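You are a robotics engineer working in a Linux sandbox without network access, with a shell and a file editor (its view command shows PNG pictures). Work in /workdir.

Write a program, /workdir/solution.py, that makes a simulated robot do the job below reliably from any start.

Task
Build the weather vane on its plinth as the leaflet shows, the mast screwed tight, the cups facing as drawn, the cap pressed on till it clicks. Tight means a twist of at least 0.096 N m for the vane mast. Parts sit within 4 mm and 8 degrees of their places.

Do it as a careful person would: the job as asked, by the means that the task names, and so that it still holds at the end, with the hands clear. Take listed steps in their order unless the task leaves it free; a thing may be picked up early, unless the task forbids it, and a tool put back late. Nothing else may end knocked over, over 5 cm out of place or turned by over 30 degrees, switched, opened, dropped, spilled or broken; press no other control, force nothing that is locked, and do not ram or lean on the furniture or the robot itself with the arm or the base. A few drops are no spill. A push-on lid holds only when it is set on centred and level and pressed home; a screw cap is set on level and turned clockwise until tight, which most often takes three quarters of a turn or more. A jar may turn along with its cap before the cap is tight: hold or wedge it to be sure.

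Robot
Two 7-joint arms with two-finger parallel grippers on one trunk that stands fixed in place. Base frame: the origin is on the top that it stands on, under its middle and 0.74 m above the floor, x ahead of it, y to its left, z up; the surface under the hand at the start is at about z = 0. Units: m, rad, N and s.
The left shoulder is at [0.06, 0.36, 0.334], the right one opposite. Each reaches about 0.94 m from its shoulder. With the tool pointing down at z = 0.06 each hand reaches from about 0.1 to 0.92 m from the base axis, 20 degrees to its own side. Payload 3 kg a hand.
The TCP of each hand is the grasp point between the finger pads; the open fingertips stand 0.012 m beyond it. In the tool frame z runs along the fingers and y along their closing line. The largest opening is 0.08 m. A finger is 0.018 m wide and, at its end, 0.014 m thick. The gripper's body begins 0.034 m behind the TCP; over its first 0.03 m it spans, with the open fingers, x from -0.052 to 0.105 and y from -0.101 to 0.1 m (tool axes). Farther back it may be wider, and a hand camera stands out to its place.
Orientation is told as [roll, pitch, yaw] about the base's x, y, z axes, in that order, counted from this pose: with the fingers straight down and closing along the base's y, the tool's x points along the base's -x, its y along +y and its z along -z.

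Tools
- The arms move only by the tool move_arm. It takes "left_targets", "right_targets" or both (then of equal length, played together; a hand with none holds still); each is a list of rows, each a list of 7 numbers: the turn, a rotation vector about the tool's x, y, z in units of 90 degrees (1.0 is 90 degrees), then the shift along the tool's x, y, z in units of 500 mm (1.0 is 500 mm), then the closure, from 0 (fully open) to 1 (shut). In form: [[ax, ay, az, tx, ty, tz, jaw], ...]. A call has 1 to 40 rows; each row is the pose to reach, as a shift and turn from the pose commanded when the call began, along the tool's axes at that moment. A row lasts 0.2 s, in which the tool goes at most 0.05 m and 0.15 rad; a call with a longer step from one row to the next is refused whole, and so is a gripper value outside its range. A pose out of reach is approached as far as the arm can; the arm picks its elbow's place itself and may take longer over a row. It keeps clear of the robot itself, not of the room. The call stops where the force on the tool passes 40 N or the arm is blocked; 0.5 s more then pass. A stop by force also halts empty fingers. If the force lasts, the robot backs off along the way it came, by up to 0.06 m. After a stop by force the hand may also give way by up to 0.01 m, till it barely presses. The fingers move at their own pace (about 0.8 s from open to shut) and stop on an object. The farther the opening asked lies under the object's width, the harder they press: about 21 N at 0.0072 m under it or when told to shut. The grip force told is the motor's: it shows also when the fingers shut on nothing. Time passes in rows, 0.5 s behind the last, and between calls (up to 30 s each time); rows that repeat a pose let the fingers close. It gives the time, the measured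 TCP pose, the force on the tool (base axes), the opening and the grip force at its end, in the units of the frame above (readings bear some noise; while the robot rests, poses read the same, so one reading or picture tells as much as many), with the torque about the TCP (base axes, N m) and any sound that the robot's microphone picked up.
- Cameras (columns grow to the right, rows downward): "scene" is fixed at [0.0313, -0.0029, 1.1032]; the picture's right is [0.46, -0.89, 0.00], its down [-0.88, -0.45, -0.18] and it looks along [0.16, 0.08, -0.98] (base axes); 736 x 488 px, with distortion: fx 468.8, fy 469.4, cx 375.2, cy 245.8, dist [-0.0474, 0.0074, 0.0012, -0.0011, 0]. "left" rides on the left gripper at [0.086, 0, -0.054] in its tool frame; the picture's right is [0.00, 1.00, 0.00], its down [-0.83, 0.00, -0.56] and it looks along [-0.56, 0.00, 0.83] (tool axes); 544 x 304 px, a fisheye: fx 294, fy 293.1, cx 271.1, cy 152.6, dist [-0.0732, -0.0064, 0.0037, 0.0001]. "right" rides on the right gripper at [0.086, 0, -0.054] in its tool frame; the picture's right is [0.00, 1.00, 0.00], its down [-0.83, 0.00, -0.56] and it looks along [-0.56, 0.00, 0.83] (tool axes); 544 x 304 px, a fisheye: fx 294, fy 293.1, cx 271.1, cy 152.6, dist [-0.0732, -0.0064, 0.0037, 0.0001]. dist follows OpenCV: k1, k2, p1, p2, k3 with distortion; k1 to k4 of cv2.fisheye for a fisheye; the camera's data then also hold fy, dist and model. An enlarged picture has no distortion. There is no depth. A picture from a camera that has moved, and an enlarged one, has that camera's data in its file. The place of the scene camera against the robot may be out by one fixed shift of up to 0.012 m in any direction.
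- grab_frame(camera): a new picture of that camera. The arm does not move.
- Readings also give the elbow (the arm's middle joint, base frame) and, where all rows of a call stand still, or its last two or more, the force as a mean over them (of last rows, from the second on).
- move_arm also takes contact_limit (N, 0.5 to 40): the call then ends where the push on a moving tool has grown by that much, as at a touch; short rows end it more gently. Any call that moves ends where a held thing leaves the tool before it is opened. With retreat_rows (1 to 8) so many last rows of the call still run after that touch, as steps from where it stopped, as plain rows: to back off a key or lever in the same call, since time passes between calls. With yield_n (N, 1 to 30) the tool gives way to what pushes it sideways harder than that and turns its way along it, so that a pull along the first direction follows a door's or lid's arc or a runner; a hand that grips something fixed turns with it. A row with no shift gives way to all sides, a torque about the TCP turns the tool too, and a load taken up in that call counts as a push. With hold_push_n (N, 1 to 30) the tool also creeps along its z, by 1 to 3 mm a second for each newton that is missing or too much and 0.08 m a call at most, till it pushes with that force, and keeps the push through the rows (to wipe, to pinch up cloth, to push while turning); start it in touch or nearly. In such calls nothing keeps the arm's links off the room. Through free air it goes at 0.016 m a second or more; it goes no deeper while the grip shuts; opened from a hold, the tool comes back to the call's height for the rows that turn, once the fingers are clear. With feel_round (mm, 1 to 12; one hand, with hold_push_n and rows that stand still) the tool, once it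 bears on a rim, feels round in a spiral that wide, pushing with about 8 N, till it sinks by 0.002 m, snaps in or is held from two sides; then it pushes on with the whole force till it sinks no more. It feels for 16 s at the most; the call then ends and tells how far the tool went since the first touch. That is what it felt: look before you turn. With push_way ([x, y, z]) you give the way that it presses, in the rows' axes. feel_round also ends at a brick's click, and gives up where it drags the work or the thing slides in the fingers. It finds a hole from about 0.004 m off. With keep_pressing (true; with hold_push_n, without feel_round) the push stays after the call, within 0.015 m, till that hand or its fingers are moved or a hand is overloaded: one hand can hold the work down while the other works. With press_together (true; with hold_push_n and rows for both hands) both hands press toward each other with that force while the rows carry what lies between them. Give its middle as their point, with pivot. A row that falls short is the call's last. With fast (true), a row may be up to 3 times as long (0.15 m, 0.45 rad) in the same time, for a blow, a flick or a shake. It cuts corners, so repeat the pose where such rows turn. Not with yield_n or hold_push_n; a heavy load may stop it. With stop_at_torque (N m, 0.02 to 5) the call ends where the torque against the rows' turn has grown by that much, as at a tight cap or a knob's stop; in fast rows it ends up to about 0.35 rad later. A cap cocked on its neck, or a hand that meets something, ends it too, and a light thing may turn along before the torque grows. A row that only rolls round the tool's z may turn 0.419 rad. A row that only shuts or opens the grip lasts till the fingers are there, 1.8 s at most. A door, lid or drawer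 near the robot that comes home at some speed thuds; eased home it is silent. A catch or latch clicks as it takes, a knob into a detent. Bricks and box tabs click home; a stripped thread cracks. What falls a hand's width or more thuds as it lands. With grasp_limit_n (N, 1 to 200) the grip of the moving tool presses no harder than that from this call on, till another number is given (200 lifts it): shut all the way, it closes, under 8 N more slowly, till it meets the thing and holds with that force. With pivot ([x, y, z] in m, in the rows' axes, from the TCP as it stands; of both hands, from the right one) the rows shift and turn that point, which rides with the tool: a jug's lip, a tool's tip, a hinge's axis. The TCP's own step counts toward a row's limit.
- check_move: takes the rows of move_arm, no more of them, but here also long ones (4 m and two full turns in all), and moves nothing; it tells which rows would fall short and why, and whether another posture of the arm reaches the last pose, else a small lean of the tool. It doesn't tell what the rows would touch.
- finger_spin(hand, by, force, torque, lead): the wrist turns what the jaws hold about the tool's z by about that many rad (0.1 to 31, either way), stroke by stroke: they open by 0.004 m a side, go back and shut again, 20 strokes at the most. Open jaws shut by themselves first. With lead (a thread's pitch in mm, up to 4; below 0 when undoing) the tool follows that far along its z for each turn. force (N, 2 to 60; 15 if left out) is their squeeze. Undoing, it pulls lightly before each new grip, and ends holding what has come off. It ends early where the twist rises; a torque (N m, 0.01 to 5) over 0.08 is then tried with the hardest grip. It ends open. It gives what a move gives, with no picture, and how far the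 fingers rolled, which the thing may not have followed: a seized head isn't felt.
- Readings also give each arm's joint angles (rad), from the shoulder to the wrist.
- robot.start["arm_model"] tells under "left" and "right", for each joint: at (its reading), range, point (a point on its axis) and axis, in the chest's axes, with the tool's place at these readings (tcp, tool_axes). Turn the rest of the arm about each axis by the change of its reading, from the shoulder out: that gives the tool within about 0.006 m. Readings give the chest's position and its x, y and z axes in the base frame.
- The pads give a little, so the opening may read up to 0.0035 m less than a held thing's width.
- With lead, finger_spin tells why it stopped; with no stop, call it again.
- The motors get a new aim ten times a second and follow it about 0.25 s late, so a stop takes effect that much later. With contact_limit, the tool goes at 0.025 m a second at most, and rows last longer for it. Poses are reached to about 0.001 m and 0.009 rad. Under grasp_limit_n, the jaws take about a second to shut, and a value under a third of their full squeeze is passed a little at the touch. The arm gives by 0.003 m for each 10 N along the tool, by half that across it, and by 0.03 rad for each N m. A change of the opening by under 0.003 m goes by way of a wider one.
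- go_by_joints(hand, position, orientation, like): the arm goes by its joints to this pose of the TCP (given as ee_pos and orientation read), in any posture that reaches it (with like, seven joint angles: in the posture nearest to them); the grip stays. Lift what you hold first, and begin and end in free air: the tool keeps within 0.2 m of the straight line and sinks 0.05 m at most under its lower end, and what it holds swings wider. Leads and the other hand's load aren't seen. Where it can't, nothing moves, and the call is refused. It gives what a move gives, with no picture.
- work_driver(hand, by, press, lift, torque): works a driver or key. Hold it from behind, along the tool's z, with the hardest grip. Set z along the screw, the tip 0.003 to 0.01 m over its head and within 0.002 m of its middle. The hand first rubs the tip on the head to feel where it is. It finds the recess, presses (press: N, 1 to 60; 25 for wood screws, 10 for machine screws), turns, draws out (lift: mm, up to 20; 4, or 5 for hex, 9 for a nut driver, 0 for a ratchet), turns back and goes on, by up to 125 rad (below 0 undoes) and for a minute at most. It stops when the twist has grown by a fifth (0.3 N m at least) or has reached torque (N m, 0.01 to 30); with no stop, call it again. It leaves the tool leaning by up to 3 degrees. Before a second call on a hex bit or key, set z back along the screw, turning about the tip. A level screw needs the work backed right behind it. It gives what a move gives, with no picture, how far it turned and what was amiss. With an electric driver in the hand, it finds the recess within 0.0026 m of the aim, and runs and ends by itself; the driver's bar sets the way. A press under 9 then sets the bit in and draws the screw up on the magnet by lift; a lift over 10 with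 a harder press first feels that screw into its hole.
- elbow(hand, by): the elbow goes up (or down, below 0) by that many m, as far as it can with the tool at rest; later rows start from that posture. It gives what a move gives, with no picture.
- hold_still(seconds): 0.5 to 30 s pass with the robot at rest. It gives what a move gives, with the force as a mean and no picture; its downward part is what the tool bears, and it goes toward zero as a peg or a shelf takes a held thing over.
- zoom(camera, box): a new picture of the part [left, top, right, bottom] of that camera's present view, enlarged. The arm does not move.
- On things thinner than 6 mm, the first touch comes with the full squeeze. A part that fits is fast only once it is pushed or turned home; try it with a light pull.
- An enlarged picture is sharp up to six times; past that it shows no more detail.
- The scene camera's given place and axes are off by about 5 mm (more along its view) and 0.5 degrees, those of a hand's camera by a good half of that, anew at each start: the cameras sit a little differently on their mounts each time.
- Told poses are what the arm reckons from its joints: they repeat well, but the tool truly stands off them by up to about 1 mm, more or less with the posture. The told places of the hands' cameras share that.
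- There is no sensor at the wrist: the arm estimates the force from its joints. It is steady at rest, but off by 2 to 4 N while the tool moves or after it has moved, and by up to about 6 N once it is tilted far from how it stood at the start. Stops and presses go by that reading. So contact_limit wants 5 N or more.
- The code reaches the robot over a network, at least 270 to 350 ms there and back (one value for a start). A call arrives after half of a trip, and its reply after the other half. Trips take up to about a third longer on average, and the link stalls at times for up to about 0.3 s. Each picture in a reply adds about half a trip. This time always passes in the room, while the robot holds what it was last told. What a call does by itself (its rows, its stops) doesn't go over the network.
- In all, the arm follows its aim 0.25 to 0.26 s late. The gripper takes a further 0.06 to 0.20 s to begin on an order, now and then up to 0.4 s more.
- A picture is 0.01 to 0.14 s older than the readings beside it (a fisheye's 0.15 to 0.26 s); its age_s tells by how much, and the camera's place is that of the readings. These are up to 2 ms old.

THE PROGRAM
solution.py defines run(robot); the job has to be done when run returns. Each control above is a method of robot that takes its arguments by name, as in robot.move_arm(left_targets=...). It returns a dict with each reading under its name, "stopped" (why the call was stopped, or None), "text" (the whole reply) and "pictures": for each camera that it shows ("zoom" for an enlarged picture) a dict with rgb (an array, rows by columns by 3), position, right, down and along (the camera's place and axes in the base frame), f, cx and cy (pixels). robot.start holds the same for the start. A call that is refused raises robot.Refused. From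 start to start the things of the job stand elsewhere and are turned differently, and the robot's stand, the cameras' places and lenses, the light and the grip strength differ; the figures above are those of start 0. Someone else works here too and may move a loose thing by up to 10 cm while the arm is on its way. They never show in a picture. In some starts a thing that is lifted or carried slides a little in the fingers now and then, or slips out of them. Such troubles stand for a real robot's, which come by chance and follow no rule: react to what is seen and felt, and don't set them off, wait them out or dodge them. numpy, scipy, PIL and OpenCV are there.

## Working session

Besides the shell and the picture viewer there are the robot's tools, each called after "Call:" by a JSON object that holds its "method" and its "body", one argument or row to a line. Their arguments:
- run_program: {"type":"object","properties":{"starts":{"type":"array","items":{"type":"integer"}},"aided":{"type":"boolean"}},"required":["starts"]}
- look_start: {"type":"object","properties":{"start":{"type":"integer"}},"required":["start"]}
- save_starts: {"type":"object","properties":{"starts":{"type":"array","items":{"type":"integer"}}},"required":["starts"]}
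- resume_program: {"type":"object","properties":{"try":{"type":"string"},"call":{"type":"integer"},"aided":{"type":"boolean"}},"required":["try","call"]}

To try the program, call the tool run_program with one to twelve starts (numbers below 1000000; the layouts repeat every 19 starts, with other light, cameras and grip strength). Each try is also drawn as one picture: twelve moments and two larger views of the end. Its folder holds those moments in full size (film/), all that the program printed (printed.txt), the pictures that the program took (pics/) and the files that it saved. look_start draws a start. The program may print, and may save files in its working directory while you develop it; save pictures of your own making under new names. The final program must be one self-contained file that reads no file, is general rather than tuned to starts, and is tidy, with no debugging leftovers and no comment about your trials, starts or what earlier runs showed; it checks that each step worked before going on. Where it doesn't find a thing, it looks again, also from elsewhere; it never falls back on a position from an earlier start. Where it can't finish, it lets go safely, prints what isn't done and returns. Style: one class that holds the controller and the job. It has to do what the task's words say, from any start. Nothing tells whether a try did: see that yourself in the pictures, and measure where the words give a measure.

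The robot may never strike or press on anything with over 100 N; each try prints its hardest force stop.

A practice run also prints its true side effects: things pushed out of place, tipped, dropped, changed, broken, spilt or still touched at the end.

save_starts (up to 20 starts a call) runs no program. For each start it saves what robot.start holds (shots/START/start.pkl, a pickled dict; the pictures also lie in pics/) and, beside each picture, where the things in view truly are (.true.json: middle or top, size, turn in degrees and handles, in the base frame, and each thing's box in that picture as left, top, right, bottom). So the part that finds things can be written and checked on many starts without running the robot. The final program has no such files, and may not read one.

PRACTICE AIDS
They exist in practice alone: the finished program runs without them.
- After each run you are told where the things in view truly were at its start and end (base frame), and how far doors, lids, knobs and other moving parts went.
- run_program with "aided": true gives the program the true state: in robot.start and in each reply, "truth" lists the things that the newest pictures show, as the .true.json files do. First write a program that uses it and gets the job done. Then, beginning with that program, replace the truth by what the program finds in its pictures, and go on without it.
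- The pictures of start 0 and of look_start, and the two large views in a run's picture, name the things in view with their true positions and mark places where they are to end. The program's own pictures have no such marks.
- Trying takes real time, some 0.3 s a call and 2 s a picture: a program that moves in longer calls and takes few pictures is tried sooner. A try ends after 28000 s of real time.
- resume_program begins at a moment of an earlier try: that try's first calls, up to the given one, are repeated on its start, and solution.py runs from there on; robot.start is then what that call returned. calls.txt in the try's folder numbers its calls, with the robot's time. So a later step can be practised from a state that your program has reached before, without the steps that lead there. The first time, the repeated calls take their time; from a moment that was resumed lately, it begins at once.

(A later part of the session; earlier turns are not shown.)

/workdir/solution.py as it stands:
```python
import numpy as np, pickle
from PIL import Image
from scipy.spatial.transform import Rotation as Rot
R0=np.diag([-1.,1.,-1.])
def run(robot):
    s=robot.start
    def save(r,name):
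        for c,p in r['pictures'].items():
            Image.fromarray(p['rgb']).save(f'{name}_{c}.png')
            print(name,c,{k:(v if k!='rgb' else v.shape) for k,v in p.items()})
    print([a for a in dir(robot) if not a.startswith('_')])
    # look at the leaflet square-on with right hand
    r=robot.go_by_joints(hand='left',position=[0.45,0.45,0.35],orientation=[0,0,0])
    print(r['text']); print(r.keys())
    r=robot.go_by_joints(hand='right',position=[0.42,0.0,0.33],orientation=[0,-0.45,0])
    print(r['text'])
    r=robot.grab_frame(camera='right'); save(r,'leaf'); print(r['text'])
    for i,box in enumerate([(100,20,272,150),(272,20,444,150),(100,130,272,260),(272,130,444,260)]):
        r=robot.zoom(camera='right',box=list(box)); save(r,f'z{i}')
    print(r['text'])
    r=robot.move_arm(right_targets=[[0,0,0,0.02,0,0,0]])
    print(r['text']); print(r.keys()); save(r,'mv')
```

View /tmp/a.png

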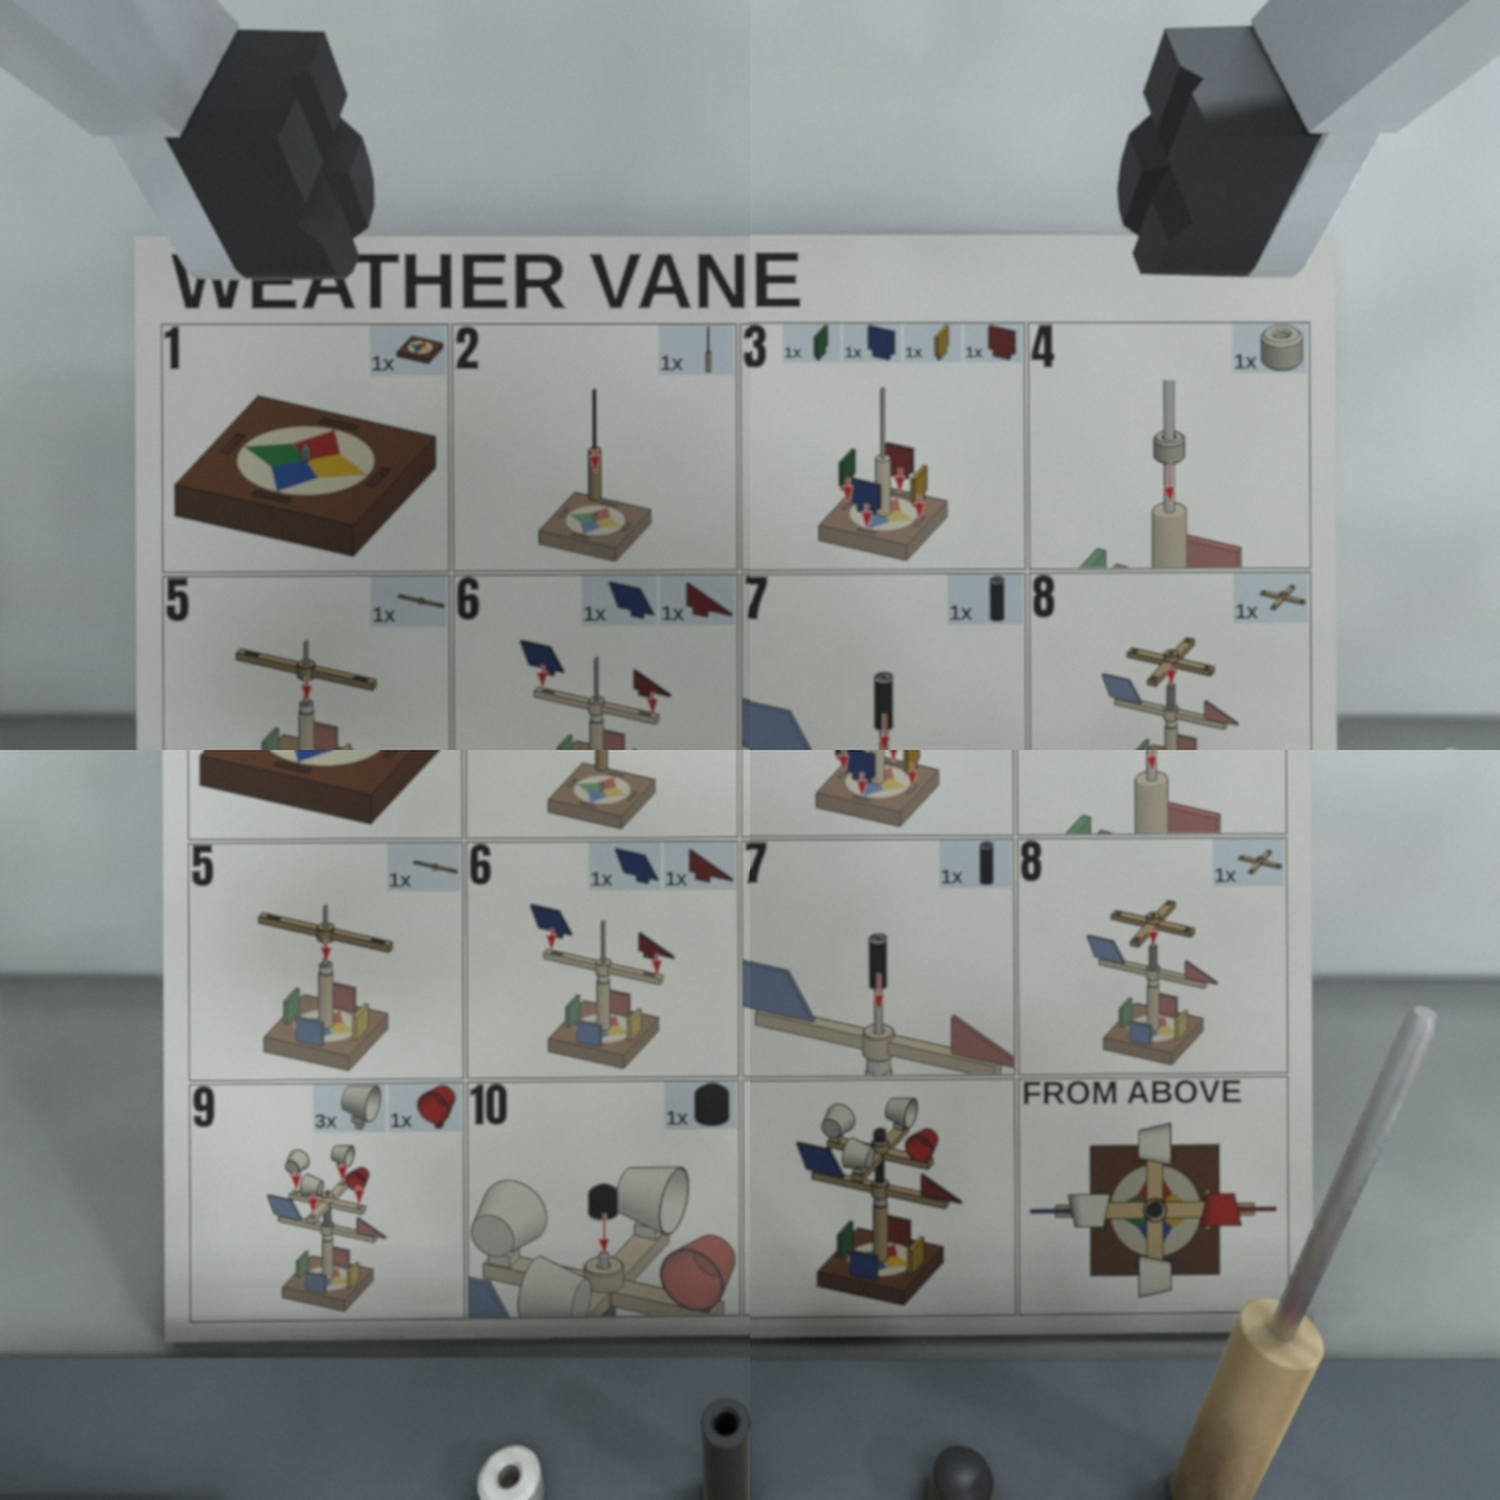

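```bash
cd /workdir; cat > dev/xlib.py <<'EOF'
import numpy as np, pickle, cv2, time
from PIL import Image
from scipy.spatial.transform import Rotation as Rot
R0=np.diag([-1.,1.,-1.])
def rpy(r,p,y): return Rot.from_euler('xyz',[r,p,y]).as_matrix()@R0
def to_rpy(R): return Rot.from_matrix(R@R0).as_euler('xyz')
CAMP=np.array([0.0865,0,-0.054]); CAMR=np.array([[0,1,0],[-0.827,0,-0.562],[-0.562,0,0.827]]).T
def project(c,P):
    P=np.atleast_2d(P)-c['position']
    x,y,z=P@c['right'],P@c['down'],P@c['along']
    if c.get('model')=='fisheye':
        r=np.hypot(x,y)+1e-12; t=np.arctan2(r,z); k=c['dist']
        d=t*(1+k[0]*t**2+k[1]*t**4+k[2]*t**6+k[3]*t**8)
        u,v=x/r*d,y/r*d
    else:
        u,v=x/z,y/z
        if c.get('model')=='radial':
            k=c['dist']; r2=u*u+v*v; g=1+k[0]*r2+k[1]*r2**2+k[4]*r2**3
            u,v=u*g+2*k[2]*u*v+k[3]*(r2+2*u*u), v*g+k[2]*(r2+2*v*v)+2*k[3]*u*v
    return np.stack([c['f']*u+c['cx'],c.get('fy',c['f'])*v+c['cy']],1)
class X:
    def __init__(s,robot):
        s.r=robot; s.last=robot.start; s.jaw={'left':0.,'right':0.}; s.n=0
        s.lens=robot.start.get('pictures',{}).get('left')
    def pose(s,h): return np.array(s.last[h+'_ee_pos']),rpy(*s.last[h+'_orientation'])
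    def show(s,h,tag=''):
        l=s.last
        print(tag,'t',l['clock'],h,l[h+'_ee_pos'],l[h+'_orientation'],'F',l[h+'_wrist_force'],'M',l[h+'_moment'],'op',l[h+'_opening'],l[h+'_gripper_force'],'stop',l['stopped'],'q',l[h+'_joint angles'])
    def extra(s):
        for ln in s.last['text'].split('\n'):
            if not ln.startswith(('left_','right_','clock','chest')) and 'joints allow' not in ln: print('    >',ln)
    def move(s,h,p=None,R=None,jaw=None,step=0.04,rstep=0.13,hold=0,**kw):
        p0,Ra=s.pose(h)
        p=p0 if p is None else np.array(p,float); R=Ra if R is None else R
        if jaw is not None: s.jaw[h]=jaw
        d=Ra.T@(p-p0); w=Rot.from_matrix(Ra.T@R).as_rotvec()
        n=max(1,int(np.ceil(max(np.linalg.norm(d)/step,np.linalg.norm(w)/rstep))))
        rows=[[*(w*i/n/(np.pi/2)),*(d*i/n/0.5),s.jaw[h]] for i in range(1,n+1)]
        rows+=[rows[-1]]*hold
        s.last=s.r.move_arm(**{h+'_targets':[[float(v) for v in r] for r in rows]},**kw)
        return s.last
    def rel(s,h,d,**kw):
        p,R=s.pose(h); return s.move(h,p+np.array(d),**kw)
    def joints(s,h,p,R,**kw):
        s.last=s.r.go_by_joints(hand=h,position=[float(v) for v in p],orientation=[float(v) for v in to_rpy(R)],**kw); return s.last
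    def cam(s,h):
        p,R=s.pose(h); A=R@CAMR
        return dict(position=p+R@CAMP,right=A[:,0],down=A[:,1],along=A[:,2],f=294.,fy=293.1,cx=271.1,cy=152.6,dist=[-0.0732,-0.0064,0.0037,0.0001],model='fisheye')
    def keep(s,pic,name,h=None):
        pic=dict(pic); pic['readings']={k:v for k,v in s.last.items() if k not in('pictures','text')}
        pickle.dump(pic,open(name+'.pkl','wb')); Image.fromarray(pic['rgb']).save(name+'.png')
    def frame(s,h,name):
        r=s.r.grab_frame(camera=h); s.keep(r['pictures'][h],name); return r['pictures'][h]
    def zoom(s,h,P,half,name,px=None):
        c=s.cam(h) if h!='scene' else s.r.start['pictures']['scene']
        u,v=project(c,P)[0]; a=px or max(45,c['f']*half/np.linalg.norm(np.array(P)-c['position']))
        W,H=(544,304) if h!='scene' else (736,488)
        box=[int(max(0,u-a)),int(max(0,v-a)),int(min(W,u+a)),int(min(H,v+a))]
        r=s.r.zoom(camera=h,box=box); s.keep(r['pictures']['zoom'],name); return r['pictures']['zoom']
    def view(s,P,dist,R):
        "tool position for camera axis through P at dist"
        return np.array(P)-R@CAMR[:,2]*dist-R@CAMP
EOF
cat > dev/e1.py <<'EOF'
def run(robot):
    x=X(robot)
    x.joints('left',[0.40,0.48,0.35],rpy(0,0,0))
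    x.joints('right',[0.44,0.0,0.29],rpy(0,-0.3,0))
    x.frame('right','leaf')
    # leaflet plane: bottom (0.535,z0.02) top (0.66,0.265)
    for i in range(3):
        for j in range(4):
            if (i,j) in [(0,3),(1,2)]: continue
            f=[0.73,0.45,0.17][i]
            P=np.array([0.535+0.135*f,0.15-0.1*j,0.01+0.255*f])
            x.zoom('right',P,0.055,f'p{i}{j}')
    def look(h,P,dist,R,half,name):
        p=x.view(P,dist,R)
        try:
            x.joints(h,p,R); x.show(h,name); x.zoom(h,P,half,name)
        except robot.Refused as e: print(name,'refused',e)
    look('right',[0.305,-0.005,0.05],0.26,rpy(0,0.55,0),0.085,'plinth_top')
    look('right',[0.305,-0.005,0.05],0.26,rpy(0,0.0,0),0.085,'plinth_a')
    x.zoom('right',[0.305,-0.005,0.05],0.02,'stud_a')
    look('right',[0.305,-0.005,0.05],0.26,rpy(0,0.0,1.3),0.085,'plinth_b')
    x.zoom('right',[0.305,-0.005,0.05],0.02,'stud_b')
    look('right',[0.245,-0.225,0.045],0.2,rpy(0,0.0,0),0.035,'cup_a')
    x.zoom('right',[0.245,-0.3,0.03],0.035,'holder_a')
    look('right',[0.245,-0.225,0.045],0.2,rpy(0,0.0,1.57),0.035,'cup_b')
    look('right',[0.355,-0.141,0.045],0.22,rpy(0,-0.3,1.2),0.035,'cup_c')
    look('right',[0.355,-0.141,0.045],0.22,rpy(0,-0.3,0),0.035,'cup_d')
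    look('right',[0.405,-0.295,0.03],0.24,rpy(0,0.55,0),0.08,'cross_top')
    look('right',[0.405,-0.295,0.03],0.22,rpy(0,0.,0),0.08,'cross_a')
    x.zoom('right',[0.405,-0.295,0.03],0.02,'cross_hub')
    x.zoom('right',[0.405-0.046,-0.295+0.046,0.03],0.02,'cross_end')
    x.joints('right',[0.35,-0.25,0.25],rpy(0,0,0))
    x.joints('right',[0.35,-0.14,0.22],rpy(0,-0.4,0))
    x.zoom('right',[0.47,-0.14,0.115],0.11,'mast_a')
    x.zoom('right',[0.47,-0.14,0.19],0.03,'mast_tip')
    x.zoom('right',[0.47,-0.14,0.10],0.03,'mast_mid')
    x.zoom('right',[0.47,-0.14,0.04],0.03,'mast_foot')
    x.joints('right',[0.38,0.0,0.14],rpy(0,-0.2,0))
    x.zoom('right',[0.47,-0.065,0.028],0.02,'cap_a')
    x.zoom('right',[0.47,0.005,0.04],0.02,'spacer_a')
    x.zoom('right',[0.47,0.07,0.026],0.02,'bead_a')
    x.joints('right',[0.35,-0.35,0.3],rpy(0,0,0))
    look('left',[0.455,0.255,0.03],0.24,rpy(0,0.55,0),0.11,'shaft_top')
    look('left',[0.455,0.255,0.03],0.22,rpy(0,0.0,0),0.11,'shaft_a')
    x.zoom('left',[0.455,0.255,0.03],0.02,'shaft_hub')
    x.zoom('left',[0.455,0.255+0.08,0.03],0.02,'shaft_l')
    x.zoom('left',[0.455,0.255-0.08,0.03],0.02,'shaft_r')
    look('left',[0.36,0.173,0.04],0.22,rpy(0,-0.3,0),0.04,'head_a')
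    look('left',[0.36,0.315,0.04],0.22,rpy(0,-0.3,0),0.04,'fin_a')
    look('left',[0.245,0.165,0.04],0.22,rpy(0,-0.2,-1.4),0.04,'tile_a')
    look('left',[0.245,0.315,0.04],0.22,rpy(0,-0.2,-1.4),0.04,'tile_b')
    look('left',[0.245,0.24,0.04],0.22,rpy(0,0.3,0),0.1,'tile_top')
EOF
cat dev/xlib.py dev/e1.py > solution.py
```

```text
(no output)
```

Call:
{"method": "run_program", "body": {
  "starts": [14],
  "aided": true
}}

```text
start 14: the program ran to its end; ended at 106 s after 64 calls; force stops 0; side effects: pressed on wallx+ with the arm or base; picture: runs/003_start14/film.png
truly, at the start (base frame, m): north tile middle [0.245, 0.265, 0.044], turned 0.0 degrees; east tile middle [0.245, 0.165, 0.044], turned 0.0 degrees; south tile middle [0.245, 0.315, 0.044], turned 0.0 degrees; west tile middle [0.245, 0.215, 0.044], turned 0.0 degrees; bearing bead middle [0.47, 0.07, 0.026], turned -90.0 degrees; arrow shaft middle [0.455, 0.255, 0.029], turned -90.0 degrees; arrow head middle [0.36, 0.173, 0.041], turned -90.0 degrees; tail fin middle [0.36, 0.315, 0.044], turned -90.0 degrees; spacer tube middle [0.47, 0.005, 0.04], turned -90.0 degrees; rotor cross middle [0.405, -0.295, 0.03], turned -45.0 degrees; wind cup middle [0.355, -0.141, 0.047], turned 92.0 degrees; wind cup middle [0.191, -0.044, 0.047], turned -72.0 degrees; wind cup middle [0.245, -0.225, 0.048], turned -90.0 degrees; wind cup middle [0.245, -0.375, 0.048], turned -90.0 degrees; vane mast middle [0.47, -0.14, 0.115], turned -90.0 degrees; spindle cap middle [0.47, -0.065, 0.028], turned -90.0 degrees
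truly, at the end (base frame, m): north tile middle [0.245, 0.265, 0.044], turned 0.0 degrees; east tile middle [0.245, 0.165, 0.044], turned 0.0 degrees; south tile middle [0.245, 0.315, 0.044], turned 0.0 degrees; west tile middle [0.245, 0.215, 0.044], turned 0.0 degrees; bearing bead middle [0.47, 0.07, 0.026], turned -90.0 degrees; arrow shaft middle [0.455, 0.255, 0.029], turned -90.0 degrees; arrow head middle [0.36, 0.173, 0.041], turned -90.0 degrees; tail fin middle [0.36, 0.315, 0.044], turned -90.0 degrees; spacer tube middle [0.47, 0.005, 0.04], turned -90.0 degrees; rotor cross middle [0.405, -0.295, 0.03], turned -45.0 degrees; wind cup middle [0.355, -0.141, 0.047], turned 92.0 degrees; wind cup middle [0.191, -0.044, 0.047], turned -72.0 degrees; wind cup middle [0.245, -0.225, 0.048], turned -90.0 degrees; wind cup middle [0.245, -0.375, 0.048], turned -90.0 degrees; vane mast middle [0.47, -0.14, 0.115], turned -90.0 degrees; spindle cap middle [0.47, -0.065, 0.028], turned -90.0 degrees
, -0.2253, 0.1563] [0.002, 0.0, 0.002] F [0.4, 1.5, 0.4] M [-0.11, 0.1, -0.02] op 0.0799 0.1 stop None q [-0.311, -0.251, 0.864, 2.8, -2.761, -0.538, -2.936]
cup_b t 36.8 right [0.2446, -0.2508, 0.1562] [0.004, 0.0, 1.574] F [0.0, 0.1, 0.1] M [0.03, 0.08, -0.1] op 0.0799 0.1 stop None q [-0.497, -0.223, 0.897, 2.773, -2.794, -0.539, 1.653]
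cup_c t 39.3 right [0.3282, -0.2093, 0.1558] [-0.003, -0.298, 1.204] F [0.2, -0.7, -1.0] M [-0.04, 0.01, 0.05] op 0.0799 0.1 stop None q [-0.517, -0.026, 0.681, 2.676, -2.428, -0.424, 1.456]
cup_d t 44.0 right [0.2819, -0.1407, 0.1562] [0.002, -0.305, 0.002] F [0.2, 0.7, 1.3] M [-0.06, 0.1, 0.04] op 0.0799 0.2 stop None q [1.234, -0.442, -0.588, 3.032, -1.112, 0.476, 1.665]
cross_top t 48.0 right [0.439, -0.295, 0.1784] [0.0, 0.551, -0.002] F [-1.5, -0.4, 0.6] M [0.13, -0.1, -0.04] op 0.0799 0.0 stop None q [0.017, 0.08, 0.12, 2.367, 0.068, 1.243, 0.101]
cross_a t 52.0 right [0.3679, -0.295, 0.158] [0.0, -0.002, -0.002] F [0.0, -0.7, 0.1] M [0.05, 0.01, -0.02] op 0.0799 0.0 stop None q [-0.88, -0.983, 1.339, 2.883, 1.187, 1.061, -0.59]
shaft_top t 72.7 left [0.4888, 0.2545, 0.1786] [-0.002, 0.553, 0.0] F [-0.4, 1.6, 0.0] M [-0.03, 0.13, 0.24] op 0.0799 0.1 stop None q [0.216, 0.222, -0.019, 2.168, 0.112, 1.299, 0.136]
shaft_a t 75.9 left [0.4175, 0.2555, 0.158] [0.004, -0.004, 0.003] F [2.2, 1.1, -0.5] M [0.18, 0.24, 0.21] op 0.0799 0.1 stop None q [0.127, -0.182, 0.171, 2.812, 0.056, 0.508, 0.251]
head_a t 83.7 left [0.2863, 0.1734, 0.1515] [0.002, -0.3, -0.002] F [1.7, 0.8, -0.1] M [0.04, 0.17, 0.12] op 0.0799 0.1 stop None q [1.084, -0.04, -0.019, 2.724, 2.416, -0.403, -1.414]
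fin_a t 86.5 left [0.2862, 0.315, 0.1518] [-0.003, -0.3, 0.002] F [2.2, 0.4, -0.1] M [0.07, 0.03, 0.13] op 0.0799 0.0 stop None q [0.611, -0.314, -0.047, 2.967, 2.496, -0.286, -1.97]
tile_a t 90.3 left [0.235, 0.2257, 0.1579] [0.002, -0.199, -1.405] F [1.7, 0.5, -1.2] M [0.29, 0.2, 0.12] op 0.0799 0.1 stop None q [1.723, -0.524, -0.935, 2.896, 2.456, -0.496, -3.126]
tile_b t 99.3 left [0.2342, 0.3758, 0.1582] [-0.002, -0.199, -1.396] F [1.2, 1.8, -1.0] M [-0.1, 0.0, 0.07] op 0.0799 0.0 stop None q [-0.665, -0.215, 0.162, 2.906, -2.712, -0.557, 0.859]
tile_top t 104.8 left [0.3711, 0.3458, 0.1986] [0.143, -0.194, 0.031] F [1.8, 0.0, -2.6] M [0.24, 0.03, 0.15] op 0.0799 0.1 stop stopped (left hand): the arm was blocked (forearm on something outside); the commanded pose is now the measured one q [0.785, -0.794, -0.864, 2.998, -1.082, 0.855, 0.892]
```

```bash
cd /workdir; cat > dev/mont.py <<'EOF'
import sys
from PIL import Image, ImageDraw
# usage: mont.py out cols size rot files...
out,cols,size,rot=sys.argv[1],int(sys.argv[2]),int(sys.argv[3]),int(sys.argv[4]); fs=sys.argv[5:]
ims=[Image.open(f).convert('RGB').rotate(rot) for f in fs]
h=int(size*max(i.height/i.width for i in ims))
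W=Image.new('RGB',(cols*size,h*((len(fs)+cols-1)//cols)))
for i,(f,im) in enumerate(zip(fs,ims)):
    im=im.resize((size,int(size*im.height/im.width)),Image.LANCZOS); ImageDraw.Draw(im).text((3,3),f.split('/')[-1],fill=(255,255,0))
    W.paste(im,((i%cols)*size,(i//cols)*h))
W.save(out)
EOF
cd runs/003_start14; cat printed.txt | cut -c1-250; python3 ../../dev/mont.py /tmp/a.png 3 544 180 p00.png p01.png p02.png p10.png p11.png p20.png p21.png p22.png p23.png;  python3 ../../dev/mont.py /tmp/b.png 3 544 180 plinth_top.png plinth_a.png stud_a.png plinth_b.png stud_b.png holder_a.png cup_a.png cup_b.png cup_c.png; python3 ../../dev/mont.py /tmp/c.png 3 544 180 cup_d.png cross_top.png cross_a.png cross_hub.png cross_end.png mast_a.png mast_tip.png mast_mid.png mast_foot.png;  python3 ../../dev/mont.py /tmp/d.png 4 450 180 cap_a.png spacer_a.png bead_a.png shaft_top.png shaft_a.png shaft_hub.png shaft_l.png shaft_r.png head_a.png fin_a.png tile_a.png tile_b.png
```

```text
plinth_top t 14.4 right [0.3382, -0.0051, 0.2188] [0.0, 0.55, 0.003] F [-2.2, -0.1, 1.1] M [0.21, -0.31, -0.01] op 0.0799 0.0 stop None q [0.553, 0.096, 0.213, 2.243, 0.372, 1.241, 0.567]
plinth_a t 17.1 right [0.2448, -0.0044, 0.211] [0.002, -0.002, -0.004] F [0.1, 0.5, 0.8] M [0.01, -0.09, -0.01] op 0.0799 0.0 stop None q [0.925, -0.248, 0.175, 2.693, 0.063, 0.693, 1.049]
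plinth_b t 21.4 right [0.2889, -0.0624, 0.2108] [0.002, 0.0, 1.302] F [-1.3, -0.1, 0.2] M [0.05, -0.05, 0.08] op 0.0799 0.1 stop None q [1.517, -0.391, -0.648, 2.758, -0.349, 0.733, -0.133]
cup_a t 28.0 right [0.2186, -0.2253, 0.1563] [0.002, 0.0, 0.002] F [0.4, 1.5, 0.4] M [-0.11, 0.1, -0.02] op 0.0799 0.1 stop None q [-0.311, -0.251, 0.864, 2.8, -2.761, -0.538, -2.936]
cup_b t 36.8 right [0.2446, -0.2508, 0.1562] [0.004, 0.0, 1.574] F [0.0, 0.1, 0.1] M [0.03, 0.08, -0.1] op 0.0799 0.1 stop None q [-0.497, -0.223, 0.897, 2.773, -2.794, -0.539, 1.653]
cup_c t 39.3 right [0.3282, -0.2093, 0.1558] [-0.003, -0.298, 1.204] F [0.2, -0.7, -1.0] M [-0.04, 0.01, 0.05] op 0.0799 0.1 stop None q [-0.517, -0.026, 0.681, 2.676, -2.428, -0.424, 1.456]
cup_d t 44.0 right [0.2819, -0.1407, 0.1562] [0.002, -0.305, 0.002] F [0.2, 0.7, 1.3] M [-0.06, 0.1, 0.04] op 0.0799 0.2 stop None q [1.234, -0.442, -0.588, 3.032, -1.112, 0.476, 1.665]
cross_top t 48.0 right [0.439, -0.295, 0.1784] [0.0, 0.551, -0.002] F [-1.5, -0.4, 0.6] M [0.13, -0.1, -0.04] op 0.0799 0.0 stop None q [0.017, 0.08, 0.12, 2.367, 0.068, 1.243, 0.101]
cross_a t 52.0 right [0.3679, -0.295, 0.158] [0.0, -0.002, -0.002] F [0.0, -0.7, 0.1] M [0.05, 0.01, -0.02] op 0.0799 0.0 stop None q [-0.88, -0.983, 1.339, 2.883, 1.187, 1.061, -0.59]
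shaft_top t 72.7 left [0.4888, 0.2545, 0.1786] [-0.002, 0.553, 0.0] F [-0.4, 1.6, 0.0] M [-0.03, 0.13, 0.24] op 0.0799 0.1 stop None q [0.216, 0.222, -0.019, 2.168, 0.112, 1.299, 0.136]
shaft_a t 75.9 left [0.4175, 0.2555, 0.158] [0.004, -0.004, 0.003] F [2.2, 1.1, -0.5] M [0.18, 0.24, 0.21] op 0.0799 0.1 stop None q [0.127, -0.182, 0.171, 2.812, 0.056, 0.508, 0.251]
head_a t 83.7 left [0.2863, 0.1734, 0.1515] [0.002, -0.3, -0.002] F [1.7, 0.8, -0.1] M [0.04, 0.17, 0.12] op 0.0799 0.1 stop None q [1.084, -0.04, -0.019, 2.724, 2.416, -0.403, -1.414]
fin_a t 86.5 left [0.2862, 0.315, 0.1518] [-0.003, -0.3, 0.002] F [2.2, 0.4, -0.1] M [0.07, 0.03, 0.13] op 0.0799 0.0 stop None q [0.611, -0.314, -0.047, 2.967, 2.496, -0.286, -1.97]
tile_a t 90.3 left [0.235, 0.2257, 0.1579] [0.002, -0.199, -1.405] F [1.7, 0.5, -1.2] M [0.29, 0.2, 0.12] op 0.0799 0.1 stop None q [1.723, -0.524, -0.935, 2.896, 2.456, -0.496, -3.126]
tile_b t 99.3 left [0.2342, 0.3758, 0.1582] [-0.002, -0.199, -1.396] F [1.2, 1.8, -1.0] M [-0.1, 0.0, 0.07] op 0.0799 0.0 stop None q [-0.665, -0.215, 0.162, 2.906, -2.712, -0.557, 0.859]
tile_top t 104.8 left [0.3711, 0.3458, 0.1986] [0.143, -0.194, 0.031] F [1.8, 0.0, -2.6] M [0.24, 0.03, 0.15] op 0.0799 0.1 stop stopped (left hand): the arm was blocked (forearm on something outside); the commanded pose is now the measured one q [0.
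```

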